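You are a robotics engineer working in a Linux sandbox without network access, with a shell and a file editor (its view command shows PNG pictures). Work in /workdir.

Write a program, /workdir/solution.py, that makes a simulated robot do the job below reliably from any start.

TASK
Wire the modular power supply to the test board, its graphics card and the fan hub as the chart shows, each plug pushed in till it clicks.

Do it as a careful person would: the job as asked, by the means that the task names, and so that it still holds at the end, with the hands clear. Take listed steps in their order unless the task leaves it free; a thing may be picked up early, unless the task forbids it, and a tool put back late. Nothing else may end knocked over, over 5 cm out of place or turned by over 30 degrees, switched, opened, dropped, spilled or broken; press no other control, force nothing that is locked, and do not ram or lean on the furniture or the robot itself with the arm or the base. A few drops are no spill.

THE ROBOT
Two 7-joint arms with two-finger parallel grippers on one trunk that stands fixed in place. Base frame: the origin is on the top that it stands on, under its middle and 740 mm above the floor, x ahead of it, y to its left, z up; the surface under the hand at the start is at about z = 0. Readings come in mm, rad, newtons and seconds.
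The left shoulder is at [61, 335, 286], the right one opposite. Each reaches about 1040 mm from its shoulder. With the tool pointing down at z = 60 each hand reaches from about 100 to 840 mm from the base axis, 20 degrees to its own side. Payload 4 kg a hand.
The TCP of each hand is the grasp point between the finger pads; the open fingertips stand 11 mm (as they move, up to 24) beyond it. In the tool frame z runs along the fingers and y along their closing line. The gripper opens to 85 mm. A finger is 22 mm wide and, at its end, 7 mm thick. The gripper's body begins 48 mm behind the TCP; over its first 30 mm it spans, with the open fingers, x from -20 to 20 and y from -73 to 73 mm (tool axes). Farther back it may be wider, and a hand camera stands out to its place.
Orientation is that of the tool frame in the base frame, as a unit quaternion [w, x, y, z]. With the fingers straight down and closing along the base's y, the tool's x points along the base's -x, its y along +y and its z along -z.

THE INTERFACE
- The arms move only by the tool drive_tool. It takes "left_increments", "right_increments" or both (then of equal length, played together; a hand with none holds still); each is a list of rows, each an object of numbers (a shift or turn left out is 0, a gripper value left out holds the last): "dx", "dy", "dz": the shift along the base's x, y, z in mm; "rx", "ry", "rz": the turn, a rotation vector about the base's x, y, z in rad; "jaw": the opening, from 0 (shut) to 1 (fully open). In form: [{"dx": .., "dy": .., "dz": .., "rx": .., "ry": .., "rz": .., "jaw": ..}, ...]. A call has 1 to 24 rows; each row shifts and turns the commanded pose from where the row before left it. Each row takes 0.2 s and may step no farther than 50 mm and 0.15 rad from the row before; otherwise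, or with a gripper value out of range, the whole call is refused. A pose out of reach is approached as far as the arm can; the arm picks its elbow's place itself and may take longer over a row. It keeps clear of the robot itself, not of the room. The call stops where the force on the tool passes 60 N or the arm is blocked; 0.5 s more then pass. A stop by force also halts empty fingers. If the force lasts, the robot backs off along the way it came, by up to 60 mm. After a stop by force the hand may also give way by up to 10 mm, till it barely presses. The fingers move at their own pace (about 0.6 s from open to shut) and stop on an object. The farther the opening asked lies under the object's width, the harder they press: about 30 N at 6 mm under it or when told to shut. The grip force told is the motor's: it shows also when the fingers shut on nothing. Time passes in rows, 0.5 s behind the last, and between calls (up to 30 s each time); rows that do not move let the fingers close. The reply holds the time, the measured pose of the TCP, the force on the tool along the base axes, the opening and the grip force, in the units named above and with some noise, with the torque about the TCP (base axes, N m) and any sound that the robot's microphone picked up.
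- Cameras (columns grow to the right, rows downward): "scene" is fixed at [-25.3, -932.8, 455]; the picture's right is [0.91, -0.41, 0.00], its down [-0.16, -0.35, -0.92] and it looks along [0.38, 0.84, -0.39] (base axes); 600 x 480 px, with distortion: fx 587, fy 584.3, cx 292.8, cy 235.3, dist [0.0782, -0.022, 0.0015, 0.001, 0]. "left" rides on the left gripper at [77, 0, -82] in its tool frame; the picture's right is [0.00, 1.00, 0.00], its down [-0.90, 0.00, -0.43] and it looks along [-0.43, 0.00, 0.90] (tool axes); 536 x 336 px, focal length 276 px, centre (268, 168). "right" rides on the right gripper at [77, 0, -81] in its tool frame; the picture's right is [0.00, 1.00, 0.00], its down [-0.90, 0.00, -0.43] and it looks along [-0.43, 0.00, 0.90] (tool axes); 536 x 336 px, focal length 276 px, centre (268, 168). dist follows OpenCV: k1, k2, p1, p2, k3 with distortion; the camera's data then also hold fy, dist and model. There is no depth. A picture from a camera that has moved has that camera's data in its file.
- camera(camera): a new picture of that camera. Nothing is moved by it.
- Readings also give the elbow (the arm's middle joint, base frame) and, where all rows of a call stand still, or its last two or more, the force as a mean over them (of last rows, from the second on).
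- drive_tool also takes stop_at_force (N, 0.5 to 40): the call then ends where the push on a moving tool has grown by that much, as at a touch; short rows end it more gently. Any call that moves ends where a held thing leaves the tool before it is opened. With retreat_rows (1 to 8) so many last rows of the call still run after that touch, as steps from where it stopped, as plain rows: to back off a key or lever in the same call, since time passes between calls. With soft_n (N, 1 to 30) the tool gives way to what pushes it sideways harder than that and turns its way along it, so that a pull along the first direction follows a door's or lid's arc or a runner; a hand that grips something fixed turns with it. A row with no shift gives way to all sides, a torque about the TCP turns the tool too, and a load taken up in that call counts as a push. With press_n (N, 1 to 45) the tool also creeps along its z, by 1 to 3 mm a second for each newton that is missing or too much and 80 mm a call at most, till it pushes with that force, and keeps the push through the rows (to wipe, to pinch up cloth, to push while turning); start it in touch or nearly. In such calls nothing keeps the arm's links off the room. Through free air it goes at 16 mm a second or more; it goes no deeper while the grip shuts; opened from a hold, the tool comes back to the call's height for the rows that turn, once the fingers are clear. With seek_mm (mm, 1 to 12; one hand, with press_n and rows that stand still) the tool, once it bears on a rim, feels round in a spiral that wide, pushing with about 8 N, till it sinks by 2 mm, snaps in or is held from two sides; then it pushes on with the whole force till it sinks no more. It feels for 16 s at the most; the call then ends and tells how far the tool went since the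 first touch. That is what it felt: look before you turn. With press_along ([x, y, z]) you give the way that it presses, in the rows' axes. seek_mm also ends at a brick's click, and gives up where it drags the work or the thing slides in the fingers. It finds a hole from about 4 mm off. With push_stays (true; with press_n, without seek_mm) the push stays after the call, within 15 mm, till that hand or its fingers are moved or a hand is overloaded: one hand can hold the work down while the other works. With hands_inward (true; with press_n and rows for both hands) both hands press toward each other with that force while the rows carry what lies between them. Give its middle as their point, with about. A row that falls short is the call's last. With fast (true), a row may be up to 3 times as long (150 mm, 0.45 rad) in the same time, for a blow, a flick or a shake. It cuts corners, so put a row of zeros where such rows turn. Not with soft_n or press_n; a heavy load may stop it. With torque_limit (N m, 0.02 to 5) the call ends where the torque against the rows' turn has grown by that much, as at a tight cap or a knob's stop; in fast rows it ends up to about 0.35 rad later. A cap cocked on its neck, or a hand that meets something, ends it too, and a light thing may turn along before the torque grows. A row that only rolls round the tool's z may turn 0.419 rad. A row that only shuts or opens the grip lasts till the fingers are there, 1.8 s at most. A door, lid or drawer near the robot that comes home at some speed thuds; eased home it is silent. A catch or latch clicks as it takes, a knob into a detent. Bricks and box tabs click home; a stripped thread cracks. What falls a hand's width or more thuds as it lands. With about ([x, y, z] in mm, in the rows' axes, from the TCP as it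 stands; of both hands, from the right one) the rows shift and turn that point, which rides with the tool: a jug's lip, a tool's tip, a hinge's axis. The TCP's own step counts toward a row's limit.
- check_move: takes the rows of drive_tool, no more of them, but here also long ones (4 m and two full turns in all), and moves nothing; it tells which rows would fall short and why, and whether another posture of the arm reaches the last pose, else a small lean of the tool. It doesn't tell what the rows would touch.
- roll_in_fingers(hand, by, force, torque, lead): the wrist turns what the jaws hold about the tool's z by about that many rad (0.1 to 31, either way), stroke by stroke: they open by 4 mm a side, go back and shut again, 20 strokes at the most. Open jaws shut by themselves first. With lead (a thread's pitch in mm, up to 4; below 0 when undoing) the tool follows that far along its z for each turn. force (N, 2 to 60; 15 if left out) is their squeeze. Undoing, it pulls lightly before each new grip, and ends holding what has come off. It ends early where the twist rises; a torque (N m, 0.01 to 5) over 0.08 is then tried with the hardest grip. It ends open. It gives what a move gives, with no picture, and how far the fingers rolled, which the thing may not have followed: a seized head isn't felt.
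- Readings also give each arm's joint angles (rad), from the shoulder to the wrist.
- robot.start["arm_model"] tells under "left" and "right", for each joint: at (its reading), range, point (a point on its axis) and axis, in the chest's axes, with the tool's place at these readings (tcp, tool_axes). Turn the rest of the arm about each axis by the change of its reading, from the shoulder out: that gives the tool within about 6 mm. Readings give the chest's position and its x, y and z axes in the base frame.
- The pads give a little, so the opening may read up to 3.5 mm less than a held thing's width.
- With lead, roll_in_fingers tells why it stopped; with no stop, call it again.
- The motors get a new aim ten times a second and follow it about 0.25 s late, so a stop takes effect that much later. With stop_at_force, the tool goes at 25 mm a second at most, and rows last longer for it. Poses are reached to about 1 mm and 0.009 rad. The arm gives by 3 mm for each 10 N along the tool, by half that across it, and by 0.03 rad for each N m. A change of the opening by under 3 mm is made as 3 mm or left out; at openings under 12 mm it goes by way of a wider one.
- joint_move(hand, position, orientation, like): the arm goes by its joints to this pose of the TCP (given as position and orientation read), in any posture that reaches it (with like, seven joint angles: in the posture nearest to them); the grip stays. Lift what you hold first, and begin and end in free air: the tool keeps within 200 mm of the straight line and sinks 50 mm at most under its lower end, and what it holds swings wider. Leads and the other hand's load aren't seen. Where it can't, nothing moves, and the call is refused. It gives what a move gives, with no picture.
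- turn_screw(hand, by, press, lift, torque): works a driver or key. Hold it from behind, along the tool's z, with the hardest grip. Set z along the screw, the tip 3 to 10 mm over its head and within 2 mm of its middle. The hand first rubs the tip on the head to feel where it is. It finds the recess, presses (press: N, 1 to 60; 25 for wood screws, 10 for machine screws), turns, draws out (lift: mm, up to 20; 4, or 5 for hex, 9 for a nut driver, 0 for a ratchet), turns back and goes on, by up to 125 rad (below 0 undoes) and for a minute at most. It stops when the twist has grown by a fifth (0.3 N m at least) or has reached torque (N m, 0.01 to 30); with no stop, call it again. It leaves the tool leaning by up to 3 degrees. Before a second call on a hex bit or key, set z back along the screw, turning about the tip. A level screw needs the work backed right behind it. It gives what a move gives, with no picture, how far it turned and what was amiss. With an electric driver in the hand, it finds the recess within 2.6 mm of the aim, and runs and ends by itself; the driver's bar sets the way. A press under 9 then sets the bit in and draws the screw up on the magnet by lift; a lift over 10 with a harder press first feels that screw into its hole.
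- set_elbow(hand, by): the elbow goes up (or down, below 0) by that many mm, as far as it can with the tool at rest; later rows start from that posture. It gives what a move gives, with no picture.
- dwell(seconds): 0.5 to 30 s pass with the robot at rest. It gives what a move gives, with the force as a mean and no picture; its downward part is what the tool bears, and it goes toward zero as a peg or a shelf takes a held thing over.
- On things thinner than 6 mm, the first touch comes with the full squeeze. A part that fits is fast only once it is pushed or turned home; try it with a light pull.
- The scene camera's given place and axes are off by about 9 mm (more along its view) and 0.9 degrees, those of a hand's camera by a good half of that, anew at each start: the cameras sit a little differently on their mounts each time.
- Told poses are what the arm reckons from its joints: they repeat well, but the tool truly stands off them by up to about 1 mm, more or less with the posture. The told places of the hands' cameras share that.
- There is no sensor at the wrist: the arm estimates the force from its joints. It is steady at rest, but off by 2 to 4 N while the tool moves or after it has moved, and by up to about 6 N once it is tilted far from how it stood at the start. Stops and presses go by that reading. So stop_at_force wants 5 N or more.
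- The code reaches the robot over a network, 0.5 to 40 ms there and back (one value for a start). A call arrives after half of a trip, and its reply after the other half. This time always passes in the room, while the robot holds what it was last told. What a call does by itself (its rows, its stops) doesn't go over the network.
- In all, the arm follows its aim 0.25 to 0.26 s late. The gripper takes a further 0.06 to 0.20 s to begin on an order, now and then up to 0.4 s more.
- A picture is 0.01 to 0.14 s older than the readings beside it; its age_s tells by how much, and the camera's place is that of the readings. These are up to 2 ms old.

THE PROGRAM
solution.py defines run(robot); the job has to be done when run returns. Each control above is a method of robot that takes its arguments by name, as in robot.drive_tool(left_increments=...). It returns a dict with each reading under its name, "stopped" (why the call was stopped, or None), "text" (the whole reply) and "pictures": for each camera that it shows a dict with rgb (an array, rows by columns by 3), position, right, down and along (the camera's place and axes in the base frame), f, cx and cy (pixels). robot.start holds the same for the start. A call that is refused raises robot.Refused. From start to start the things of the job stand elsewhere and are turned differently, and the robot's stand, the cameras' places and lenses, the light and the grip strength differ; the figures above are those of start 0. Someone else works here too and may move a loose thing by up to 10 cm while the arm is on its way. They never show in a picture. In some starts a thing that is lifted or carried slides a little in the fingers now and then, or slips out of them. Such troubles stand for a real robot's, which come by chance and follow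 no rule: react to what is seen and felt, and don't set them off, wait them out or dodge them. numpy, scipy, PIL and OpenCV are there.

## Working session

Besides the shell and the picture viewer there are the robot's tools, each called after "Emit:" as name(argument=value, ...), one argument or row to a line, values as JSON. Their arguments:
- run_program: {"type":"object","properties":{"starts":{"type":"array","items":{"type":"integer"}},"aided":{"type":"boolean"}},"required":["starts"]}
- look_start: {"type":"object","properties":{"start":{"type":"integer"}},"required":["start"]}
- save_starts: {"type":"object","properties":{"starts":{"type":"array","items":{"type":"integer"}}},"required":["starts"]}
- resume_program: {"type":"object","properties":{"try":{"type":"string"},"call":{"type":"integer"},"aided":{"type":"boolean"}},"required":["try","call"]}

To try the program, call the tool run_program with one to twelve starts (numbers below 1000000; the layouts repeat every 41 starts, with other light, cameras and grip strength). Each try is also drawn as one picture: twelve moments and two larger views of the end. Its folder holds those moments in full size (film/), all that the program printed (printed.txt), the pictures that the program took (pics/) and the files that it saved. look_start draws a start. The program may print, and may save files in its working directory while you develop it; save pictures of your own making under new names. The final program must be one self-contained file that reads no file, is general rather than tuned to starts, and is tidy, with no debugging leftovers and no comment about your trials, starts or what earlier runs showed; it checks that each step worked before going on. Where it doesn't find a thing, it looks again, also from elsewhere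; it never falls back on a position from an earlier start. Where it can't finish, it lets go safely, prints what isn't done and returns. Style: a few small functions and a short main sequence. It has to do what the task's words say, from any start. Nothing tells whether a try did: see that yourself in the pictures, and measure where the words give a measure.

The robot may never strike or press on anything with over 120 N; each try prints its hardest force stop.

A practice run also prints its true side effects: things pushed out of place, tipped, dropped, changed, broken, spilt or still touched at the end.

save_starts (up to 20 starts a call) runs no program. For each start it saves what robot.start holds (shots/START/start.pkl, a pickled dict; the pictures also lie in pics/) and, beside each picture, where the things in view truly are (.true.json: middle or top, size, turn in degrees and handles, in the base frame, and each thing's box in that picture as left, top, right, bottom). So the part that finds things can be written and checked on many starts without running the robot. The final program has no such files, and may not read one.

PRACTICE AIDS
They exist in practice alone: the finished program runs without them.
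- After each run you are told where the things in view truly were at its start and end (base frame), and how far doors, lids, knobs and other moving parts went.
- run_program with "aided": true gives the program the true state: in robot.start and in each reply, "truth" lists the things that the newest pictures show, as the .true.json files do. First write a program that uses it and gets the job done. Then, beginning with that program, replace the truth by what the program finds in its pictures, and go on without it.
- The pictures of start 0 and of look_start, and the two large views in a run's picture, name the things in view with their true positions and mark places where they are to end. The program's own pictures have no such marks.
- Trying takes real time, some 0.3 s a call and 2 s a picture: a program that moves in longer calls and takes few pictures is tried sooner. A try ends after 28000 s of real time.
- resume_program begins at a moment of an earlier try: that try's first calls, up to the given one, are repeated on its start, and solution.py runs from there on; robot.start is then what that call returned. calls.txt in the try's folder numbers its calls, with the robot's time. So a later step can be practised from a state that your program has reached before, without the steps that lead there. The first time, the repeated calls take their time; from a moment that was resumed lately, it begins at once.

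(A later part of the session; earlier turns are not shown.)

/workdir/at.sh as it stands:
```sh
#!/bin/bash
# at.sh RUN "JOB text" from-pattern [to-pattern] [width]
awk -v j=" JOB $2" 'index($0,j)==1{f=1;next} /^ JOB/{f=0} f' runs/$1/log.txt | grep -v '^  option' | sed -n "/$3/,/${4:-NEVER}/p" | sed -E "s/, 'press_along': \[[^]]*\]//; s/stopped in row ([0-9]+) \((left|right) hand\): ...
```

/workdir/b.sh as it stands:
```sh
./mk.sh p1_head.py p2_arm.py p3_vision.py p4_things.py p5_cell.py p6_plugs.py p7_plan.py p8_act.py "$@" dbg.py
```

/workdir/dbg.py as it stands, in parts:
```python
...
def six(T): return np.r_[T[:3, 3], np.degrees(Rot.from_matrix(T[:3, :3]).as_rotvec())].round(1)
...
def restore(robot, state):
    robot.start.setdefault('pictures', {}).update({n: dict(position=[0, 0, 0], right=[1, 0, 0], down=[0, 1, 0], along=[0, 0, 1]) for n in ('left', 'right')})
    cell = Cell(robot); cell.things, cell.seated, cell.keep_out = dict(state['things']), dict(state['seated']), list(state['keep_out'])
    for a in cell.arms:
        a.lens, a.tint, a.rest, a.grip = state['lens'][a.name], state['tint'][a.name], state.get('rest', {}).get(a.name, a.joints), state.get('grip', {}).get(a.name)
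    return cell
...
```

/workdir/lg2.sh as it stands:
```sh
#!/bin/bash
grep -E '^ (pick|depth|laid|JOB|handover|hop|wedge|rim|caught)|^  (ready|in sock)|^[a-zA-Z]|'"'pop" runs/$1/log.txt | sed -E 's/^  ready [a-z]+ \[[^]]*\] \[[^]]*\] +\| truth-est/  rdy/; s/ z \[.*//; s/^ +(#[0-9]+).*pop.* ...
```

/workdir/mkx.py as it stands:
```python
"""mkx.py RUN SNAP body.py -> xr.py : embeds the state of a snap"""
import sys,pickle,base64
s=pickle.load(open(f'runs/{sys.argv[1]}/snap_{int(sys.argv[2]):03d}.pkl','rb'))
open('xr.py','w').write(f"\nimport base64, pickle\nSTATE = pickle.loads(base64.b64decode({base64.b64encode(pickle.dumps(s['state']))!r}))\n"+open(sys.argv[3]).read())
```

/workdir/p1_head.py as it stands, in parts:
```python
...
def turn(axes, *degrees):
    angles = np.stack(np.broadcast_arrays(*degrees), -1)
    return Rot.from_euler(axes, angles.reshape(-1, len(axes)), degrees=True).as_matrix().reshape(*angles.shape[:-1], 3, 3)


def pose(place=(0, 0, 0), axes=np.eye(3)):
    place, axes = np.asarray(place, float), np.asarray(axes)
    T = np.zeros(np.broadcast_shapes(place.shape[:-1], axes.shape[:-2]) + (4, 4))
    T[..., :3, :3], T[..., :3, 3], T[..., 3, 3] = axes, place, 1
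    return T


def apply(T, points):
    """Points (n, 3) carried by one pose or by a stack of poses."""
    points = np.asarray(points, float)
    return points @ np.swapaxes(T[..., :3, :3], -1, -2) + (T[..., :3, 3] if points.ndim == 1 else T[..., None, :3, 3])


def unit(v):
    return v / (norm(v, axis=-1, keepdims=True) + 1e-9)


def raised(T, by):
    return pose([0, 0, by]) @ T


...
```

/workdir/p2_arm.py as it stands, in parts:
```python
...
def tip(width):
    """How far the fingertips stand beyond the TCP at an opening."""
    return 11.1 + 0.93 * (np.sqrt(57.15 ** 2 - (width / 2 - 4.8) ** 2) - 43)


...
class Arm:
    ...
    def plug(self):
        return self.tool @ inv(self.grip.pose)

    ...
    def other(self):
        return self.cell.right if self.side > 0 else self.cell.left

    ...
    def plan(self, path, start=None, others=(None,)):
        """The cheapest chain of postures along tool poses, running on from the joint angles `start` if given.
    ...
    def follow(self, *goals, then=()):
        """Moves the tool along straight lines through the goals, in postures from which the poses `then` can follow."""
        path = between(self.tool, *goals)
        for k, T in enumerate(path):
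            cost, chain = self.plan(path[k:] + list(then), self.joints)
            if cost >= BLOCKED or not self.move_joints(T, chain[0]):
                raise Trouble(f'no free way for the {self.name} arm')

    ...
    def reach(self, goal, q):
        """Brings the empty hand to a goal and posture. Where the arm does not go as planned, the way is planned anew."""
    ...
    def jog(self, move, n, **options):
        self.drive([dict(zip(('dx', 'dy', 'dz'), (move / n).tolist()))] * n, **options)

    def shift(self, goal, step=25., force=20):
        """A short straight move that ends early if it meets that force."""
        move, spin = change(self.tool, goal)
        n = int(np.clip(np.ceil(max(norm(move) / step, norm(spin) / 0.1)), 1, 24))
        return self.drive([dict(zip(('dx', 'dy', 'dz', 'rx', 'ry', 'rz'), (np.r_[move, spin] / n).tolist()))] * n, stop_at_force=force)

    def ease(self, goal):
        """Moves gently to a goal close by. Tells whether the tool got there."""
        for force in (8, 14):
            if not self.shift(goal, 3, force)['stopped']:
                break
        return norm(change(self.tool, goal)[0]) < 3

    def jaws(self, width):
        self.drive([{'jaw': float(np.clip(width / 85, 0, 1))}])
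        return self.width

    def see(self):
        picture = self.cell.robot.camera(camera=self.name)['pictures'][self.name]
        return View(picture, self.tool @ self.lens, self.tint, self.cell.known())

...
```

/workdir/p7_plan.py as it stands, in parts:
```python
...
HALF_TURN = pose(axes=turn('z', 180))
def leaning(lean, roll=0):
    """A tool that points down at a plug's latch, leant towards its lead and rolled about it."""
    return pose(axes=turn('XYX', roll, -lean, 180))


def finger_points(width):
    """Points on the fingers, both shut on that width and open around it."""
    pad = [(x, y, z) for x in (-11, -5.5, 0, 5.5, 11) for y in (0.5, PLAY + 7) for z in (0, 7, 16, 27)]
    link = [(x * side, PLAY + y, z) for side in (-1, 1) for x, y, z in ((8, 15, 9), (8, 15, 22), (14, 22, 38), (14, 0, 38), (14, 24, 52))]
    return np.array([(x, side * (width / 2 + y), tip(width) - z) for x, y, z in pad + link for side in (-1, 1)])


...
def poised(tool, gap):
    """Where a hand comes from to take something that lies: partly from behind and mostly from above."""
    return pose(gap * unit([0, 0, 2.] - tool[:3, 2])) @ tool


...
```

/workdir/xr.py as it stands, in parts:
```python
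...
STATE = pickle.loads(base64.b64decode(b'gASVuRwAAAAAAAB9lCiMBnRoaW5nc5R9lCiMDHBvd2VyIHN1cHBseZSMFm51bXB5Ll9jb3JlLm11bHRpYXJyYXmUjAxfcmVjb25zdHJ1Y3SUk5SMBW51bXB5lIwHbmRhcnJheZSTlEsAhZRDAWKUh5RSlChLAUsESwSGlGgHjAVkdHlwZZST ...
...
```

```bash
cd /workdir && grep -E '^(P|lead|\[|Trace|[A-Za-z]*Error)|stopped' runs/036_start76/log.txt | cut -c1-180 | uniq | head -80
```

```text
[(539, 0), (443, 0), (579, -15), (467, -15), (285, 15), (771, 15), (349, -30), (352, -30), (2110, 30), (2666, 30)]
    #6 dr l 144.6 [339.2, 208.2, 26.1] F [0.0, 1.7, 2.7] T [-0.11, 0.01, 0.01] w 23.4 0.6 {'stop_at_force': 8} stopped in row 5 (left hand): the force on the tool changed by as muc
P [-18.3 137.2  11.8] 30 14.1 6.6
P [-21.1 141.2  11.9] 29 14.7 6.6
P [-25.7 145.9  12.7] 33 14.2 6.6
P [-30.  149.8  12.7] 38 17.0 6.6
P [-34.9 153.8  13.7] 60 11.5 6.6
P [-39.7 156.7  13.4] 48 16.6 6.6
P [-46.2 159.9  14.1] 76 9.6 6.6
P [-50.2 161.4  13.7] 58 17.3 6.6
P [-57.3 163.2  14.3] 90 9.3 6.6
P [-62.  164.   13.8] 68 15.7 6.6
lead [[[-53.0, 215.0, 5.0], [-53.0, 215.0, 5.0], [-174.0, 88.0, 4.0], [-147.0, 60.0, 4.0]]]
P [-68.7 164.6  13.8] 103 9.3 6.6
P [-73.  164.6  13.9] 77 16.3 6.6
P [-80.1 163.7  13.9] 114 10.6 6.6
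P [-84.  163.1  13.6] 87 18.1 6.6
P [-91.3 160.6  14.4] 122 13.9 6.6
P [-96.1 158.4  13.7] 98 16.5 6.6
P [-100.   157.    13.7] 135 19.9 6.6
P [-101.1  155.4   14. ] 92 20.8 6.6
P [-103.8  154.6   13.5] 139 20.5 6.6
P [-110.4  152.    14.1] 112 19.5 6.6
lead [[[-72.0, 219.0, 5.0], [-72.0, 219.0, 5.0], [-180.0, 81.0, 4.0], [-146.0, 59.0, 4.0]]]
P [-115.   151.8   13.9] 114 20.3 6.6
P [-116.3  153.9   13.9] 133 20.1 6.6
P [-118.1  154.4   13.6] 138 23.0 6.6
P [-119.3  154.8   13.6] 134 22.9 6.6
P [-118.8  156.1   13.7] 132 25.7 6.6
P [-119.7  156.5   13.3] 130 26.8 6.6
P [-118.4  157.3   12.7] 129 27.0 6.6
P [-117.8  158.2   12.4] 133 28.1 6.6
P [-117.   158.7   11.9] 128 27.3 6.6
P [-115.   160.3   10.8] 129 29.4 6.6
lead [[[-72.0, 219.0, 5.0], [-72.0, 219.0, 5.0], [-180.0, 81.0, 4.0], [-146.0, 59.0, 4.0]]]
    #43 dr l 177.2 [249.0, 229.4, 32.9] F [-0.1, 0.0, -0.9] T [-0.29, -0.24, 0.07] w 6.6 41.8  stopped in row 2 (left hand): the arm was blocked; the commanded pose is now the meas
P [-113.1  161.1   10.6] 129 0.9 6.6
P [-110.6  162.7   10.8] 117 11.3 6.6
P [-113.4  160.6   10.7] 114 20.8 6.6
P [-113.4  160.6   10.8] 134 21.2 6.6
P [-113.5  160.8   10.9] 134 26.2 6.6
P [-113.5  160.8   10.9] 127 26.5 6.6
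P [-113.1  161.1   10.9] 127 25.9 6.6
P [-112.2  161.7   10.8] 125 27.0 6.6
P [-111.8  161.8   11. ] 126 27.5 6.6
P [-112.4  161.5   10.7] 124 27.7 6.6
lead [[[-72.0, 219.0, 5.0], [-72.0, 219.0, 5.0], [-180.0, 81.0, 4.0], [-146.0, 59.0, 4.0]]]
P [-111.6  162.3   11.2] 126 27.4 6.6
P [-112.5  161.6   11.4] 122 27.6 6.6
    #56 dr l 188.4 [250.2, 231.0, 33.6] F [1.0, -1.0, -2.1] T [-0.13, -0.11, -0.08] w 6.6 41.8  stopped in row 2 (left hand): the arm was blocked; the commanded pose is now the mea
P [-111.2  161.7   11.1] 128 2.5 6.6
P [-109.1  162.9   11.7] 115 12.8 6.6
P [-109.1  162.9   11.7] 113 12.7 6.6
P [-109.4  162.7   12.1] 113 14.3 6.6
P [-109.   163.    11.4] 113 14.8 6.6
P [-109.4  162.6   12.1] 113 15.0 6.6
P [-110.   162.1   12.4] 113 16.7 6.6
lead [[[-72.0, 219.0, 5.0], [-72.0, 219.0, 5.0], [-180.0, 81.0, 4.0], [-146.0, 59.0, 4.0]]]
```

```bash
cd /workdir && cat > y1.py <<'E'

def run(robot):
    cell = restore(robot, STATE)
    arm = cell.left
    B = cell.things['test board'][0]
    def show():
        cell.robot.camera(camera='scene')
        print('lead', [apply(inv(B), np.array(t['corners'])).round().tolist() for t in LOG.truth if t['name'].startswith('eight')])
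    P = B @ pose([19.4, 161.7, 5], turn('z', 30.9))
    L = P @ pose([-38, 0, -1])
    pivot = apply(B, [-83., 101, 0])
    def swung(T, a): return pose(pivot) @ pose(axes=turn('z', a)) @ pose(-pivot) @ T
    best = []
    for lean in (-30, -40, -50):
      for H in (pose(), HALF_TURN):
       for end in (45, 55, 65):
        G = L @ leaning(lean) @ pose([0, 0, 0 - tip(8)]) @ H
        G = raised(G, 1 - apply(G, finger_points(8))[:, 2].min())
        last = raised(swung(L, end), 30) @ leaning(-45) @ inv(L @ leaning(0)) @ L @ leaning(0) @ inv(leaning(0)) @ inv(L) @ G if 0 else raised(swung(G, end), 30)
        c, chain = arm.plan([poised(G, 60), G] + [raised(swung(G, a), 25) for a in np.linspace(0, end, 4)], None, [arm.other.rest])
        best.append((c + lean - end / 3, lean, end, G, chain))
    print([(round(b[0]), b[1], b[2]) for b in best])
    c, lean, end, G, chain = min(best, key=lambda b: b[0])
    arm.jaws(24); arm.reach(poised(G, 60), chain[0]); arm.shift(poised(G, 15)); arm.ease(G); arm.jaws(0)
    arm.grip = Record(pose=inv(L) @ arm.tool, width=arm.width)
    arm.shift(pose([0, 0, 20] - 4 * P[:3, 0]) @ arm.tool, 5)
    T = arm.tool
    arm.follow(*[swung(pose(-3 * P[:3, 0]) @ T, a) for a in np.linspace(0, end, 4)[1:]])
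    show()
    for want in range(14, 56, 2):
        u = unit(arm.plug[:3, 3] - pivot) if norm(arm.force) < 14 else unit(-arm.force)
        u = unit(u * [1, 1, 0]) + [0, 0, 0.3]
        arm.jog(u * np.clip(0.6 * (want - norm(arm.force)), -6, 8), 2)
        print('P', six(inv(B) @ arm.plug)[:3], arm.force, round(norm(arm.force), 1), arm.width)
        if arm.width < 2: break
    show(); arm.see()
E
python3 mkx.py 033_start76 16 y1.py && ./b.sh xr.py
```

```text
(no output)
```

Emit:
resume_program(
  try="033_start76",
  call=77,
  aided=true,
)

```text
start 76: the program ran to its end; ended at 204 s after 47 calls; force stops 0; side effects: wire cpu plug b is still touched; wire cpu lead is still touched; picture: runs/037_start76/film.png
truly, at the start (base frame, mm): twenty-four-pin power lead middle [241.0, -326.0, 6.0]; black twenty-four-pin plug middle [336.0, -284.0, 7.0], turned -90.0 degrees; black twenty-four-pin plug middle [335.0, -370.0, 7.0], turned -90.0 degrees; eight-pin power lead middle [264.0, 190.0, 4.0]; white eight-pin plug middle [347.0, 273.0, 7.0], turned -58.0 degrees; white eight-pin plug middle [375.0, 229.0, 7.0], turned -58.0 degrees; six-pin power lead middle [261.0, 429.0, 4.0]; red six-pin plug middle [370.0, 414.0, 7.0], turned -111.0 degrees; four-pin power lead middle [367.0, -465.0, 3.0]; blue four-pin plug middle [443.0, -408.0, 7.0], turned -70.0 degrees; blue four-pin plug middle [462.0, -459.0, 7.0], turned -70.0 degrees; wiring chart middle [640.0, 208.0, 133.0], turned -87.0 degrees
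truly, at the end (base frame, mm): twenty-four-pin power lead middle [241.0, -326.0, 6.0]; black twenty-four-pin plug middle [336.0, -284.0, 7.0], turned -90.0 degrees; black twenty-four-pin plug middle [335.0, -370.0, 7.0], turned -90.0 degrees; eight-pin power lead middle [255.0, 195.0, 7.0]; white eight-pin plug middle [347.0, 273.0, 7.0], turned -58.0 degrees; white eight-pin plug middle [278.0, 276.0, 30.0], turned 0.0 degrees; six-pin power lead middle [261.0, 429.0, 4.0]; four-pin power lead middle [367.0, -465.0, 3.0]; blue four-pin plug middle [443.0, -408.0, 7.0], turned -70.0 degrees; blue four-pin plug middle [462.0, -459.0, 7.0], turned -70.0 degrees; wiring chart middle [640.0, 208.0, 133.0], turned -87.0 degrees
0 ok; 0 pops; [-84.2 172.9  27.4] [  6.5 -39.1 -; P [-84.  172.9  27.6] [  6.3 -40.7 -; P [-84.7 172.9  27.6] [  6.6 -42.4 -; P [-84.6 172.9  27.4] [  6.7 -43.8 -; P [-84.8 173.   27.4] [  6.7 -46.9 -; P [-85.5 172.9  28.1] [  7.4 -47.  -; P [-85.  172.9  28.4] [  6.4 -49.3 -; lead [[[-32.0, 189.0, 5.0], [-32.0,
```

```bash
cd /workdir && grep -E '^(P|lead|\[|Trace|[A-Za-z.]*(Error|Trouble))|stopped' runs/037_start76/log.txt | cut -c1-280 | uniq | head -80
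```

```text
[(-41, -30, 45), (61, -30, 55), (59, -30, 65), (-42, -30, 45), (61, -30, 55), (59, -30, 65), (-52, -40, 45), (-53, -40, 55), (48, -40, 65), (-52, -40, 45), (-54, -40, 55), (48, -40, 65), (-57, -50, 45), (-59, -50, 55), (45, -50, 65), (-58, -50, 45), (-60, -50, 55), (44, -50, 65)]
lead [[[-32.0, 189.0, 5.0], [-32.0, 189.0, 5.0], [-174.0, 89.0, 4.0], [-147.0, 60.0, 4.0]]]
P [-78.1 168.7  23.5] [  3.4 -12.   -3.3] 12.9 6.6
P [-78.4 168.7  24.3] [  3.7 -16.1  -4.8] 17.2 6.6
P [-78.5 168.7  24.1] [  3.7 -16.2  -4.7] 17.3 6.6
P [-78.9 168.8  24. ] [  4.2 -20.8  -6.5] 22.2 6.6
P [-78.9 168.8  24.1] [  4.1 -20.7  -6.4] 22.1 6.6
P [-79.3 168.6  24.6] [  4.9 -21.9  -7.1] 23.5 6.6
P [-80.2 169.7  25.3] [  4.9 -23.   -7.9] 24.8 6.6
P [-81.1 171.3  25.1] [  5.9 -24.4 -10.2] 27.1 6.6
P [-81.4 171.8  26. ] [  5.1 -25.3 -11.3] 28.2 6.6
P [-81.2 172.4  26.4] [  4.9 -28.2 -11.9] 31.0 6.6
P [-82.1 172.9  26.4] [  5.  -31.  -12.6] 33.8 6.6
P [-82.9 172.6  27. ] [  5.9 -33.5 -13.8] 36.7 6.6
P [-82.9 173.   26.6] [  5.5 -35.3 -14.1] 38.4 6.6
P [-83.4 172.7  27.5] [  5.8 -36.6 -15.9] 40.3 6.6
P [-84.2 172.9  27.4] [  6.5 -39.1 -16.6] 43.0 6.6
P [-84.  172.9  27.6] [  6.3 -40.7 -17.2] 44.6 6.6
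P [-84.7 172.9  27.6] [  6.6 -42.4 -17.9] 46.5 6.6
P [-84.6 172.9  27.4] [  6.7 -43.8 -18.5] 48.0 6.6
P [-84.8 173.   27.4] [  6.7 -46.9 -19.1] 51.1 6.6
P [-85.5 172.9  28.1] [  7.4 -47.  -20.4] 51.8 6.6
P [-85.  172.9  28.4] [  6.4 -49.3 -22. ] 54.4 6.6
lead [[[-32.0, 189.0, 5.0], [-32.0, 189.0, 5.0], [-174.0, 89.0, 5.0], [-147.0, 60.0, 4.0]]]
```

```bash
cd /workdir && ./b.sh && ./lg2.sh 032_start87 | cut -c1-250
```

```text
 |bench [462.6 -191. -0. 0. 0. 1. ] [0.25 0.47]
 |socket l body 10 30 |rdy [0.9 -1.2 1.1] y0 t91 |rim -1.7~0.1~2.5 |d10.0 T |ok bla-p
 |handover r nose -50 86 |handover 37 |rdy [-1.5 0.7 0.9] y-89 t1 |rim 0.2~5.5 |d9.6 T |ok bla-t
 |socket r body 0 40 |rdy [-1.7 0.6 0.1] y0 t87 |rim -0.3~2.9 |d10.1 T |ok blu-p
 |handover r nose 0 67 |handover 24 |rdy [-2.9 -0.3 1.1] y0 t3 |rim 2.3~3.9 |d12.0 T |ok blu-f
 |handover l nose 0 52 |handover 25 |XX whi-t left arm was stopped: stopped (left hand): the arm 
 |handover r nose 170 59 |handover 20 |rdy [4.1 -0.6 2.3] y0 t14 |rim -2.9 |rim -4.0~0.5~2.0 |d8.1 F |caught 0.9 |wedge [12.7 23.7] 0 |XX whi-t plug did not click
 |in?-0.41,-0.9 |handover l nose 20 61 |handover 21 |rdy [-0.9 -0.5 -1.2] y1 t2 |rim -6.1 |rim -2.5~0.2~0.0~0.3~0.3~1.9~-4.2~-1.6~-1.3~-0.6~-1.3~-0.6~-0.2~-0.3 |rdy [-2.6 -0.7 0.1] y0 t2 |rim -13.9 |rim -2.6~3.4 |d1.7 F |caught 1.1 |wedge [8.6 11.8] 
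 |in?-0.23,-2.6 |table l lead 45 102 |XX whi-t jaws missed the plug
 |table l lead 45 111 |XX whi-t jaws missed the plug
 |table l lead 0 114 |XX whi-t jaws missed the plug
 |table l lead 0 125 |XX whi-t plug must be taken anew |laid 365 291
 |handover l nose 10 73 |handover 24 |rdy [0.4 -0.7 5.8] y1 t2 |rim -0.7~2.9 |d4.2 F |caught 0.9 |wedge [11.9 26.9] 0 |XX whi-t plug did not click
 |in?-0.69,-8.2 |table l body 50 100 |XX whi-t plug must be taken anew |laid 375 293
 |socket r body 80 53 |rdy [1.1 -1.3 3.6] y-1 t5 |rim 0.1~2.7 |d7.3 F |caught 1.2 |wedge [10.3 15.9] 0 |XX whi-t plug did not click
 |XX whi-p no hand can get at the white plug
 |XX whi-p no hand can get at the white plug
 |XX whi-p no hand can get at the white plug
 |table l lead 0 160 |XX whi-p plug must be taken anew |laid 223 213
 |socket r body 10 102 |rdy [1.4 -1.9 -0.1] y0 t85 |rim -2.5~-0.2~3.6 |d7.8 T |ok whi-p
 |handover r nose 0 73 |handover 22 |rdy [-0.3 1.3 -1. ] y181 t1 |rim -1.5~5.2 |d7.4 T |ok red-t
 |handover r flat 10 93 |handover 27 |rdy [1.2 -1.4 0.6] y0 t89 |rim -1.6~3.7 |d8.2 T |ok red-p |Not done: the white plug is not in the test board.
```

```bash
cd /workdir && ./at.sh 032_start87 "white test board 0" "pick" "" 230 | sed 's/{head pan[^}]*}//' | head -70; grep -E "^ fixture" runs/032_start87/log.txt | cut -c1-170
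```

```text
pick handover left nose 0 13 [333.2 179.1 5.5 -0.3 -2.1 -8.8] 52
#412 dr l 824.3 [371.6,176.3,88.8] F [-3.6,-0.4,0.9] w 29.6 0.0 
#413 jm l 826.3 [351.2,270.2,230.1] e 0.7 dq 0.09 F [-1.4,0.3,0.5] w 29.6 
#414 jm l 828.8 [497.7,91.2,274.3] e 0.6 dq 0.12 F [-0.9,-0.4,2.2] w 29.6 
#415 jm l 831.2 [592.4,9.8,425.7] e 0.4 dq 0.15 F [0.9,-0.1,-1.3] w 29.6 
#416 jm l 833.2 [614.4,39.1,510.5] e 0.3 dq 0.17 F [0.8,0.1,-3.4] w 29.6 
#417 jm l 836.3 [608.1,145.2,393.5] e 0.3 dq 0.23 F [-0.8,0.1,-2.8] w 29.6 
#418 jm l 839.0 [451.6,155.0,282.3] e 0.5 dq 0.14 F [0.4,-1.0,0.0] w 29.6 
#419 jm l 841.0 [344.4,177.8,87.5] e 0.7 dq 0.13 F [-1.0,0.6,0.1] w 29.6 
#420 dr l 843.0 [345.1,177.2,51.5] F [-2.0,-0.8,-0.9] w 29.6 0.2 {saf: 20} 
#421 snap 64 left
refit white [333.5 178.7 5.3] [-9 -1 0] [ 0.3 -0.3 -0.2 0.4 0.8 -0.5] 132 133 [0.32 0.64] | truth-est [ 0.3 -0.1 0.1] yaw -9.0 tilt 90 z [0.0,14.0]
#422 dr l 844.6 [345.7,176.3,41.4] F [-1.4,-1.1,1.5] w 29.6 0.0 {saf: 20} 
#423 dr l 846.1 [345.7,177.0,27.9] F [-1.4,-0.9,0.2] w 29.6 0.0 {saf: 8} 
#424 dr l 847.0 [345.8,176.9,28.0] F [-1.3,-0.9,0.3] w 16.0 39.0 
#425 dr l 848.6 [345.9,176.8,52.7] F [-0.3,-0.3,-0.4] w 16.0 38.8 {saf: 20} 
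handover 25 [314.4 174.4 177.9 -9.5 55. 30.5]
#426 jm l 857.0 [346.1,176.2,158.1] e 0.7 dq 0.04 F [-2.0,-1.1,-0.3] w 16.0 
#427 jm l 858.9 [342.7,180.3,164.8] e 0.3 dq 0.07 F [-1.7,-1.0,0.3] w 16.0 
#428 jm l 860.6 [340.6,184.0,172.6] e 0.8 dq 0.09 F [-2.2,-0.6,-0.4] w 16.0 
#429 jm l 862.1 [337.1,187.5,179.7] e 0.4 dq 0.11 F [-2.9,-0.9,1.2] w 16.0 
#430 dr r 863.0 [250.3,-549.7,400.0] F [-0.5,0.5,1.4] w 40.2 0.1 
#431 jm r 865.1 [406.8,-467.3,358.8] e 0.8 dq 0.11 F [-1.8,0.6,0.7] w 40.2 
#432 jm r 867.0 [494.4,-272.0,319.9] e 0.4 dq 0.08 F [0.0,0.3,0.7] w 40.2 
#433 jm r 869.1 [452.0,-38.3,287.0] e 1.0 dq 0.06 F [0.5,0.4,-0.6] w 40.2 
#434 jm r 870.9 [281.0,145.6,261.8] e 0.3 dq 0.06 F [0.8,0.2,-0.1] w 40.2 
#435 snap 65 left
#436 snap 66 right
refit white [316.3 176.3 177.6] [36 56 8] [ 1.4 0.6 1.8 0.6 1.4 -1.6] 113 129 [0.26 0.44] | truth-est [-2.4 -1. -1.4] yaw 30.0 tilt 34 z [167.0,207.0]
#437 dr r 874.4 [290.9,158.1,224.1] F [-1.1,-0.3,-1.1] w 40.2 0.1 {saf: 20} 
#438 snap 67 left
#439 snap 68 right
refit white [315.8 176.1 178. ] [33 57 7] [-0.5 0.1 -0.5 0.7 0.8 -1.4] 141 143 [0.26 0.44] | truth-est [-1.7 -1.3 -1.3] yaw 30.0 tilt 34 z [167.0,207.0]
#440 dr r 876.9 [296.7,163.4,213.6] F [0.1,1.0,0.2] w 40.2 0.1 {saf: 20} 
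take 90 [0. 0. 1.] -6 [6.6]
#441 dr r 878.2 [301.9,167.3,203.7] F [0.9,1.6,-0.5] w 40.2 0.0 {saf: 8} 
#442 dr r 879.3 [302.1,166.8,203.7] F [0.6,1.1,0.1] w 19.1 39.2 
#443 dr l 880.2 [337.1,187.6,179.7] F [-3.3,-0.1,2.0] w 30.0 0.1 
#444 dr l 881.7 [357.1,198.8,181.2] F [-2.8,-0.9,1.4] w 30.0 0.1 {saf: 20} 
#445 dr l 884.6 [400.9,220.0,215.6] F [-2.3,-0.8,1.9] w 30.0 0.0 {saf: 12} 
#446 jm l 889.0 [308.8,280.8,471.0] e 193.2 dq 1.41 F [-1.4,-1.8,2.0] w 30.0 stopped (left hand): the arm was blocked (upper arm on something outside); the commanded pose is now the measured one {the left upper arm leant on someth
white plug,test board: the left arm was stopped: stopped (left hand): the arm was blocked (upper arm on something outside); the commanded pose is now the measured one
#447 jm l 890.5 [281.7,224.0,449.9] e 0.4 dq 0.2 F [-2.6,-2.9,0.4] w 30.0 {the left upper arm leant on something,up to 9 N: }
#448 jm l 893.1 [467.5,357.4,422.2] e 0.7 dq 0.3 F [-2.0,-0.3,-1.4] w 30.0 
#449 jm l 895.5 [587.2,437.9,505.4] e 0.3 dq 0.21 F [-0.8,-1.3,-4.5] w 30.0 
#450 jm l 898.3 [638.9,391.4,523.0] e 0.3 dq 0.16 F [-0.4,-2.1,-3.9] w 30.0 
#451 jm l 900.7 [621.9,395.1,506.7] e 0.7 dq 0.07 F [0.2,-0.8,-4.0] w 30.0 
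#452 jm l 903.3 [476.6,440.6,426.4] e 1.0 dq 0.06 F [-0.6,-0.1,-1.7] w 30.0 
#453 jm l 905.9 [237.9,429.5,414.7] e 0.5 dq 0.09 F [-0.9,-1.0,0.9] w 30.0 
#454 jm l 907.2 [250.2,429.9,399.9] e 0.2 dq 0.08 F [-1.0,-0.6,0.8] w 30.0 
#455 dr r 916.0 [302.2,166.9,203.5] F [0.4,0.7,-0.4] w 32.8 0.0 {heard: thud}
#456 jm r 918.9 [505.2,-280.3,310.8] e 0.4 dq 0.06 F [-0.5,0.5,0.3] w 32.8 
#457 jm r 922.1 [249.6,-550.0,399.9] e 0.4 dq 0.06 F [1.2,1.6,0.5] w 32.8 
 fixture power supply [ 463.5 -192.9    0.     0.     0.    -0.2] [ 0.8 -1.8  0.   0.   0.  -1.2] [0.44 0.29]
 fixture test board [311.8  22.3   0.    0.    0.    0.2] [ 4.   0.6  0.   0.   0.  -0.8] [0.35 0.5 ]
 fixture power supply [ 462.8 -192.9    0.     0.     0.    -0.2] [-0.7 -0.  -0.   0.   0.  -0. ] [0.36 0.46]
 fixture fan hub [ 221.8 -193.9    0.     0.     0.     0.1] [ 0.1  1.5  0.   0.   0.  -1. ] [0.42 0.5 ]
 fixture test board [311.2  21.1   0.    0.    0.    0.7] [-0.6 -1.3  0.   0.   0.   0.5] [0.29 0.53]
 fixture test board [311.   20.6   0.    0.    0.    0.7] [-0.3 -0.4  0.   0.   0.   0. ] [0.27 0.53]
 fixture test board [309.8  21.7   0.    0.    0.    0.2] [-1.2  1.   0.   0.   0.  -0.6] [0.19 0.39]
 fixture test board [311.1  21.4   0.    0.    0.    0.6] [ 1.3 -0.2  0.   0.   0.   0.4] [0.28 0.31]
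 fixture test board [309.8  22.5   0.    0.    0.    0. ] [-1.3  1.   0.   0.   0.  -0.6] [0.22 0.26]
 fixture test board [309.9  23.6   0.    0.    0.    0.1] [0.1 1.1 0.  0.  0.  0.1] [0.21 0.31]
 fixture test board [309.8  22.7   0.    0.    0.   -0. ] [-0.1 -0.8 -0.   0.   0.  -0.1] [0.2  0.31]
 fixture test board [309.8  21.3   0.    0.    0.    0.1] [-0.  -1.4  0.   0.   0.   0.2] [0.19 0.36]
 fixture test board [311.5  23.3   0.    0.    0.   -0.2] [ 1.7  2.   0.   0.   0.  -0.3] [0.23 0.14]
 fixture test board [311.4  21.2   0.    0.    0.    0.7] [-0.1 -2.2  0.   0.   0.   0.9] [0.26 0.53]
 fixture power supply [ 462.6 -192.9    0.     0.     0.     0. ] [-0.2  0.   0.   0.   0.   0.2] [0.5  0.76]
 fixture power supply [ 463.2 -193.3    0.     0.     0.    -0.1] [ 0.6 -0.4  0.   0.   0.  -0.1] [0.41 0.73]
 fixture power supply [ 463.2 -193.2    0.     0.     0.    -0.2] [-0.   0.1  0.   0.   0.  -0.1] [0.47 0.38]
 fixture power supply [ 463.5 -192.9    0.     0.     0.    -0.2] [ 0.3  0.2  0.   0.   0.  -0. ] [0.48 0.38]
 fixture power supply [ 463.2 -193.2    0.     0.     0.    -0.2] [-0.3 -0.3  0.   0.   0.   0.1] [0.47 0.72]
 fixture test board [312.4  23.3   0.    0.    0.    0.3] [ 1.   2.1  0.   0.   0.  -0.4] [0.35 0.65]
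 fixture power supply [ 463.  -193.2    0.     0.     0.    -0.3] [-0.2  0.1  0.   0.   0.  -0.2] [0.4  0.35]
```

```bash
cd /workdir && grep -E "^    #(429|444|445|446|447|448|449|455) " runs/032_start87/log.txt | cut -c1-520; cat lib.py | head -40; ls runs/032_start87/film; grep -lE "leant|arm was blocked" runs/02[45]_*/log.txt runs/032_*/log.txt
```

```text
    #429 jm l 862.1 [337.1, 187.5, 179.7] e 0.4 q [-2.7, -0.9, -2.5, 1.6, -0.6, 1.9, -0.1] dq 0.11 F [-2.9, -0.9, 1.2] w 16.0  
    #444 dr l 881.7 [357.1, 198.8, 181.2] F [-2.8, -0.9, 1.4] T [0.0, -0.48, 0.17] w 30.0 0.1 {'stop_at_force': 20}  
    #445 dr l 884.6 [400.9, 220.0, 215.6] F [-2.3, -0.8, 1.9] T [0.03, -0.54, 0.25] w 30.0 0.0 {'stop_at_force': 12}  
    #446 jm l 889.0 [308.8, 280.8, 471.0] e 193.2 q [-1.5, 0.4, -1.9, 1.4, 0.0, 1.8, -0.9] dq 1.41 F [-1.4, -1.8, 2.0] w 30.0 stopped (left hand): the arm was blocked (upper arm on something outside); the commanded pose is now the measured one {'the left upper arm leant on something, up to 29 N': ''}
    #447 jm l 890.5 [281.7, 224.0, 449.9] e 0.4 q [-1.2, 0.2, -1.7, 1.4, -0.0, 1.9, -0.9] dq 0.2 F [-2.6, -2.9, 0.4] w 30.0  {'the left upper arm leant on something, up to 9 N': ''}
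    #448 jm l 893.1 [467.5, 357.4, 422.2] e 0.7 q [-1.6, -0.1, -1.6, 1.6, 0.2, 1.2, -0.3] dq 0.3 F [-2.0, -0.3, -1.4] w 30.0  
    #449 jm l 895.5 [587.2, 437.9, 505.4] e 0.3 q [-1.7, -0.1, -1.7, 1.7, 0.8, 0.6, -0.1] dq 0.21 F [-0.8, -1.3, -4.5] w 30.0  
    #455 dr r 916.0 [302.2, 166.9, 203.5] F [0.4, 0.7, -0.4] T [-0.28, 0.03, -0.03] w 32.8 0.0   {'heard': 'thud'}
import pickle, glob, time, sys
for _p in ('p1_head.py','p2_arm.py','p3_vision.py','p4_things.py','p5_cell.py','p6_plugs.py','p7_plan.py','p8_act.py'):
    try: exec(open('/workdir/'+_p).read())
    except FileNotFoundError: pass
from mont import mont
np.set_printoptions(suppress=True, precision=2, linewidth=200)
def snap(run, n):
    return pickle.load(open(glob.glob(f'/workdir/runs/{run}/snap_{n:03d}.pkl' if isinstance(n,int) else f'/workdir/runs/{run}/snap_{n}.pkl')[0], 'rb'))
def tool_of(s, cam=None):
    cam=cam or s['cam']; r=s['reading']
    return pose(r[cam+'_position'], Rot.from_quat(np.roll(r[cam+'_orientation'],-1)).as_matrix())
def six(T): return np.r_[T[:3,3], np.degrees(Rot.from_matrix(T[:3,:3]).as_rotvec())]
def project(view,P):
    q=apply(inv(view.camera),np.atleast_2d(P)); return q[:,:2]/q[:,2:]*view.focus+view.centre
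def draw(view, items, centre=None, half=60, s=4, gamma=0.7, hw=None):
    """items: (shape, T[, colour])"""
    c=project(view, centre)[0] if centre is not None else np.array(view.centre)
    hw=hw or half
    M=np.array([[s,0,(hw-c[0])*s],[0,s,(half-c[1])*s]],float)
    im=cv2.warpAffine(view.picture['rgb'],M,(int(2*hw*s),int(2*half*s)),flags=cv2.INTER_CUBIC)
    im=(255*(im/255.)**gamma).astype(np.uint8)
    for it in items:
        sh,T=it[:2]; col=it[2] if len(it)>2 else (0,255,0)
        f=sh.facing(apply(inv(T),view.camera[:3,3])[None])[0]
        m=(f>0.02)&(sh.areas==0)
        for p in project(view,apply(T,sh.points[m])):
            q=(M@np.r_[p,1]).round().astype(int)
            if abs(q).max()<1e4: cv2.circle(im,tuple(int(k) for k in q),1,col,-1)
    return im
ST=[0,3,5,9,12,14,17,20,21,25,26,38]
def calib(snaps):
    views=[View(s['pic'],inv(tool_of(s))@told(s['pic']),(0,0)) for s in snaps]
    w=snaps[0]['reading'][snaps[0]['cam']+'_width']
    seeds=nudge(random.normal(size=(400,6))*[4,4,6,0,0,0],np.zeros(3))
    P,W=fit(Shape(pads(w),2.),views,seeds,[1,1,1,.2,.2,.2],fading(1.5,24),straying(np.eye(4),[6,6,6,.4,.4,.4]))
    return inv(views[0].camera)@inv(P[0])@views[0].camera
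def truth_pose(t):
    R=turn('z',t['yaw']+90); return pose(np.array(t['centre'])+R@[9,0,-2],R)
def mkview(s,M,tint,known=()):
    return View(s['pic'],told(s['pic'])@M,tint,[(tool_of(s,c),hand_parts(s['reading'][c+'_width'])) for c in ('left','right')]+list(known))
00_0s.png
01_76s.png
02_182s.png
03_360s.png
04_701s.png
05_966s.png
06_1324s.png
07_1809s.png
08_2504s.png
09_2924s.png
10_3440s.png
11_3844s.png
runs/024_start17/log.txt
runs/024_start21/log.txt
runs/024_start25/log.txt
runs/024_start3/log.txt
runs/025_start53/log.txt
runs/025_start61/log.txt
runs/032_start83/log.txt
runs/032_start86/log.txt
runs/032_start87/log.txt
runs/032_start93/log.txt
runs/032_start97/log.txt
```

```bash
cd /workdir && grep -E "leant|arm was blocked" runs/02[45]_*/log.txt runs/032_*/log.txt | sed -E 's/ T \[[^]]*\]//; s/runs\///; s/\/log.txt: +/ /; s/.head pan[^]]*\]//' | cut -c1-330
```

```text
024_start17 #1184 jm l 2298.1 [315.8, 388.4, 336.1] e 0.3 q [1.5, -0.5, 1.4, 1.8, 0.2, 1.6, 2.7] dq 0.12 F [-2.3, 2.7, -2.2] w 33.1  {'the left upper arm leant on something, up to 23 N': ''}
024_start17 #1185 jm l 2299.9 [349.5, 388.6, 309.1] e 0.6 q [1.7, -0.4, 1.8, 1.7, 0.1, 1.5, 2.8] dq 0.13 F [-1.2, 2.7, -1.9] w 33.1  {'the left upper arm leant on something, up to 31 N': ''}
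024_start17 #1192 jm l 2309.4 [389.8, 317.2, 224.4] e 2.2 q [2.0, -0.6, 1.5, 2.0, 0.6, 1.2, 2.7] dq 0.19 F [0.8, 2.6, -2.2] w 33.1  {'the left upper arm leant on something, up to 19 N': ''}
024_start17 #1193 jm l 2311.9 [390.1, 317.9, 87.1] e 0.3 q [2.4, -0.6, 2.2, 2.2, 0.7, 0.7, 2.8] dq 0.12 F [0.6, 2.0, -0.3] w 32.8  {'the left upper arm leant on something, up to 19 N': ''}
024_start21 #278 dr r 520.1 [355.6, -398.6, 112.7] F [0.8, -3.0, -1.4] w 63.6 0.2 {'stop_at_force': 12} stopped in row 3 (right hand): the arm was blocked; the commanded pose is now the measured one {'the right wrist leant on something, up to 35 N': ''}
024_start21 #279 dr r 521.1 [356.1, -400.7, 112.1] F [0.5, -2.8, 0.0] w 63.6 0.2 {'stop_at_force': 12} stopped in row 1 (right hand): the arm was blocked (hand on something outside); the commanded pose is now the  {'the right wrist leant on something, up to 30 N': ''}
024_start21 #280 dr r 522.6 [356.1, -404.0, 127.2] F [0.9, -2.9, -2.0] w 63.6 0.3 {'stop_at_force': 12} stopped in row 2 (right hand): the arm was blocked (hand on something outside); the commanded pose is now the  {'the right wrist leant on something, up to 47 N': ''}
024_start21 #281 dr r 523.5 [356.0, -405.5, 126.8] F [0.7, -2.8, -1.0] w 63.6 0.0 {'stop_at_force': 12} stopped in row 1 (right hand): the arm was blocked; the commanded pose is now the measured one {'the right wrist leant on something, up to 37 N': ''}
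024_start21 #282 dr r 525.0 [355.5, -406.3, 140.5] F [0.5, 0.1, -1.8] w 63.6 0.0 {'stop_at_force': 12} stopped in row 1 (right hand): the force on the tool changed by as much as was asked; the commanded pose now l {'the right wrist leant on something, up to 44 N': ''}
024_start21 #283 dr r 526.1 [355.6, -411.1, 145.0] F [-0.2, -1.3, -0.6] w 63.6 0.1 {'stop_at_force': 12} stopped in row 1 (right hand): the arm was blocked; the commanded pose is now the measured one {'the right wrist leant on something, up to 50 N': ''}
024_start21 #284 dr r 527.6 [356.0, -414.2, 160.1] F [-0.9, -1.3, -0.9] w 63.6 0.0 {'stop_at_force': 12} stopped in row 2 (right hand): the arm was blocked; the commanded pose is now the measured one {'the right wrist leant on something, up to 50 N': ''}
024_start21 #285 dr r 529.4 [332.8, -433.0, 165.2] F [0.9, -0.3, -0.4] w 63.6 0.0 {'stop_at_force': 12}  {'the right wrist leant on something, up to 6 N': ''}
024_start25 #651 dr r 1258.9 [316.8, -22.0, 226.5] F [-2.5, 1.4, 1.9] w 30.0 0.1 {'stop_at_force': 12} stopped in row 2 (right hand): the arm was blocked (forearm on something outside); the commanded pose is now t {'the right forearm leant on something, up to 63 N': ''}
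024_start25 #652 jm r 1260.0 [324.4, -35.9, 223.5] e 125.0 q [0.3, 0.8, -0.5, 1.3, -0.2, 1.7, -1.1] dq 0.36 F [-2.7, 1.7, 1.4] w 30.0 stopped (right hand): the arm was blocked; the commanded pose is now the measured one {'the right forearm leant on something, up to 34 N': ''}
024_start25/log.txt:white plug, test board: the right arm did not get there: stopped (right hand): the arm was blocked; the commanded pose is now the measured one
024_start25 #653 dr r 1260.7 [324.3, -36.1, 223.6] F [-2.7, 1.8, 1.3] w 30.0 0.0   {'the right forearm leant on something, up to 12 N': ''}
024_start25 #654 dr r 1261.7 [321.6, -38.7, 226.9] F [-3.0, 1.0, 1.4] w 30.0 0.0 {'stop_at_force': 12} stopped in row 1 (right hand): the arm was blocked (forearm on something outside); the commanded pose is now t {'the right forearm leant on something, up to 65 N': ''}
024_start25 #655 jm r 1264.5 [407.2, -292.4, 327.3] e 0.4 q [0.4, 0.3, 0.3, 1.5, -0.0, 1.7, -1.8] dq 0.01 F [-1.4, 0.8, 0.2] w 30.0  {'the right forearm leant on something, up to 5 N': ''}
024_start25 #731 dr r 1422.2 [301.6, 22.7, 235.8] F [-1.9, 0.2, 2.7] w 30.0 0.1 {'stop_at_force': 12} stopped in row 3 (right hand): the arm was blocked (forearm on something outside); the commanded pose is now t {'the right forearm leant on something, up to 65 N': ''}
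024_start25 #732 jm r 1423.6 [233.4, 80.1, 321.4] e 0.6 q [0.5, 0.6, -0.4, 1.3, -0.5, 1.6, -1.1] dq 0.02 F [-2.3, 1.4, 1.6] w 30.0  {'the right forearm leant on something, up to 6 N': ''}
024_start25 #1524 dr r 2874.7 [226.8, -342.5, 158.3] F [-5.6, -1.9, 1.0] w 35.6 0.1 {'stop_at_force': 20} stopped in row 8 (right hand): the arm was blocked; the commanded pose is now the measured one {'the right wrist leant on something, up to 46 N': ''}
024_start25 #1525 dr r 2875.8 [228.9, -340.1, 161.9] F [-5.9, -2.7, 1.3] w 35.6 0.0 {'stop_at_force': 8} stopped in row 3 (right hand): the arm was blocked; the commanded pose is now the measured one {'the right wrist leant on something, up to 61 N': ''}
024_start25 #1526 dr r 2876.9 [231.1, -338.9, 164.1] F [-5.5, -3.1, 1.0] w 35.6 0.0 {'stop_at_force': 14} stopped in row 3 (right hand): the arm was blocked (hand on something outside); the commanded pose is now the  {'the right wrist leant on something, up to 54 N': ''}
024_start25 #1527 jm r 2879.6 [262.7, -427.9, 263.0] e 0.8 q [0.0, 0.6, 0.7, 1.7, -0.1, 1.8, -2.1] dq 0.02 F [-3.1, 1.9, 1.3] w 35.6  {'the right wrist leant on something, up to 10 N': ''}
024_start3 #970 dr r 1753.0 [350.0, -126.5, 92.0] F [-2.5, 1.4, -0.1] w 8.7 0.1 {'press_n': 45, 'press_along': [1.0, -0.01, 0.0], 'soft_n': 3} stopped in row 7 (right hand): the arm was blocked (hand on something outside); the commanded pose is now the  
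024_start3 #1121 jm l 2030.3 [239.1, 119.0, 151.5] e 116.1 q [0.7, 0.7, -0.3, 1.7, 0.1, 1.5, 2.3] dq 0.23 F [13.4, 1.2, 7.2] w 30.0 stopped (left hand): the arm was blocked; the commanded pose is now the measured one 
025_start53 #569 jm l 1114.7 [455.3, 203.3, 292.2] e 0.8 q [0.5, 0.5, 0.5, 1.3, 2.8, -1.7, -0.1] dq 0.01 F [-1.4, 0.6, -0.1] w 30.0  {'the left forearm leant on something, up to 9 N': ''}
025_start61 #1144 jm l 2164.8 [287.1, 375.9, 360.0] e 11.8 q [1.3, -0.5, 1.0, 1.8, 0.3, 1.6, 2.8] dq 0.09 F [0.4, -0.3, -0.6] w 29.6 stopped (left hand): the arm was blocked; the commanded pose is now the measured one {'the left upper arm leant on something, up to 49 N': ''}
025_start61 #1145 jm l 2166.5 [286.5, 330.6, 379.9] e 0.2 q [0.9, -0.3, 0.6, 1.8, 0.2, 1.6, 2.8] dq 0.02 F [0.1, -0.8, -0.6] w 29.6  {'the left upper arm leant on something, up to 14 N': ''}
032_start83 #1726 dr l 3689.8 [241.1, 470.6, 333.7] F [0.5, 2.0, -2.2] w 25.7 0.1 {'stop_at_force': 18} stopped in row 4 (left hand): the arm was blocked (upper arm on something outside); the commanded pose is now  {'the left upper arm leant on something, up to 71 N': ''}
032_start83/log.txt:red plug, power supply: the left arm was stopped: stopped in row 4 (left hand): the arm was blocked (upper arm on something outside); the commanded pose is now the measured one
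032_start86 #804 jm r 1618.8 [224.8, 35.5, 140.2] e 113.3 q [-1.9, -0.9, -2.5, 1.4, -0.6, 1.7, 0.4] dq 0.27 F [-4.2, -9.7, 5.2] w 12.7 stopped (right hand): the arm was blocked; the commanded pose is now the measured one 
032_start87 #446 jm l 889.0 [308.8, 280.8, 471.0] e 193.2 q [-1.5, 0.4, -1.9, 1.4, 0.0, 1.8, -0.9] dq 1.41 F [-1.4, -1.8, 2.0] w 30.0 stopped (left hand): the arm was blocked (upper arm on something outside); the commanded pose is now the measured one {'the left upper arm leant on something, up to 29 N': ''}
032_start87/log.txt:white plug, test board: the left arm was stopped: stopped (left hand): the arm was blocked (upper arm on something outside); the commanded pose is now the measured one
032_start87 #447 jm l 890.5 [281.7, 224.0, 449.9] e 0.4 q [-1.2, 0.2, -1.7, 1.4, -0.0, 1.9, -0.9] dq 0.2 F [-2.6, -2.9, 0.4] w 30.0  {'the left upper arm leant on something, up to 9 N': ''}
032_start87 #1417 jm l 2726.7 [530.4, 399.5, 339.2] e 161.7 q [-1.1, 0.4, -1.6, 2.4, 2.1, 1.1, 2.3] dq 1.61 F [0.1, -1.4, -3.1] w 32.8 stopped (left hand): the arm was blocked (upper arm on something outside); the commanded pose is now the measured one {'the left upper arm leant on something, up to 21 N': ''}
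032_start87 #1418 jm l 2729.5 [571.0, 405.1, 223.3] e 0.3 q [-0.6, 0.4, -0.7, 2.3, 2.1, 0.6, 2.5] dq 0.05 F [-0.5, -0.3, -2.4] w 32.8  {'the left upper arm leant on something, up to 6 N': ''}
032_start87 #1682 dr l 3326.6 [313.8, 276.8, 172.5] F [-2.9, -0.3, 2.8] w 25.0 0.1 {'stop_at_force': 12} stopped in row 5 (left hand): the arm was blocked (hand on something outside); the commanded pose is now the m {'the left wrist leant on something, up to 48 N': ''}
032_start87 #1683 dr l 3328.4 [288.9, 269.0, 187.1] F [-1.5, -0.8, 2.7] w 25.0 0.1 {'stop_at_force': 12}  {'the left wrist leant on something, up to 5 N': ''}
032_start93 #663 jm l 1308.8 [417.6, 123.3, 317.2] e 54.1 q [2.2, -0.7, 2.0, 1.9, -0.5, 1.1, 2.6] dq 0.11 F [2.8, -2.1, -2.4] w 25.5 stopped (left hand): the arm was blocked; the commanded pose is now the measured one {'the left upper arm leant on something, up to 22 N': ''}
032_start93/log.txt:red plug, power supply: the left arm was stopped: stopped (left hand): the arm was blocked; the commanded pose is now the measured one
032_start93 #665 jm l 1311.7 [384.0, 133.7, 369.4] e 161.4 q [2.0, -0.6, 1.6, 1.9, -0.4, 1.1, 2.5] dq 0.48 F [1.4, -1.8, -1.4] w 25.5 stopped (left hand): the arm was blocked; the commanded pose is now the measured one {'the left upper arm leant on something, up to 24 N': ''}
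032_start93 #666 dr l 1312.4 [384.3, 133.8, 369.3] F [1.1, -1.6, -1.7] w 25.5 0.0   {'the left upper arm leant on something, up to 5 N': ''}
032_start93 #667 dr l 1314.2 [383.1, 144.8, 382.2] F [1.1, -0.6, -2.8] w 25.5 0.1 {'stop_at_force': 12} stopped in row 2 (left hand): the arm was blocked (upper arm on something outside); the commanded pose is now  {'the left upper arm leant on something, up to 62 N': ''}
032_start93 #668 jm l 1315.8 [334.3, 144.6, 385.7] e 0.4 q [1.8, -0.3, 1.4, 1.8, -0.3, 1.4, 2.5] dq 0.09 F [1.7, -1.6, -1.9] w 25.5  {'the left upper arm leant on something, up to 14 N': ''}
032_start97 #536 dr l 1054.5 [507.5, 28.8, 231.9] F [3.5, 0.5, -0.4] w 26.0 0.1 {'stop_at_force': 12} stopped in row 3 (left hand): the arm was blocked (upper arm on something outside); the commanded pose is now  {'the left upper arm leant on something, up to 69 N': ''}
032_start97 #537 jm l 1056.6 [487.6, 136.9, 130.6] e 0.4 q [-0.2, 0.6, -0.9, 1.9, 0.6, 0.7, 1.8] dq 0.02 F [1.9, -0.5, -1.1] w 26.0  {'the left upper arm leant on something, up to 11 N': ''}
```

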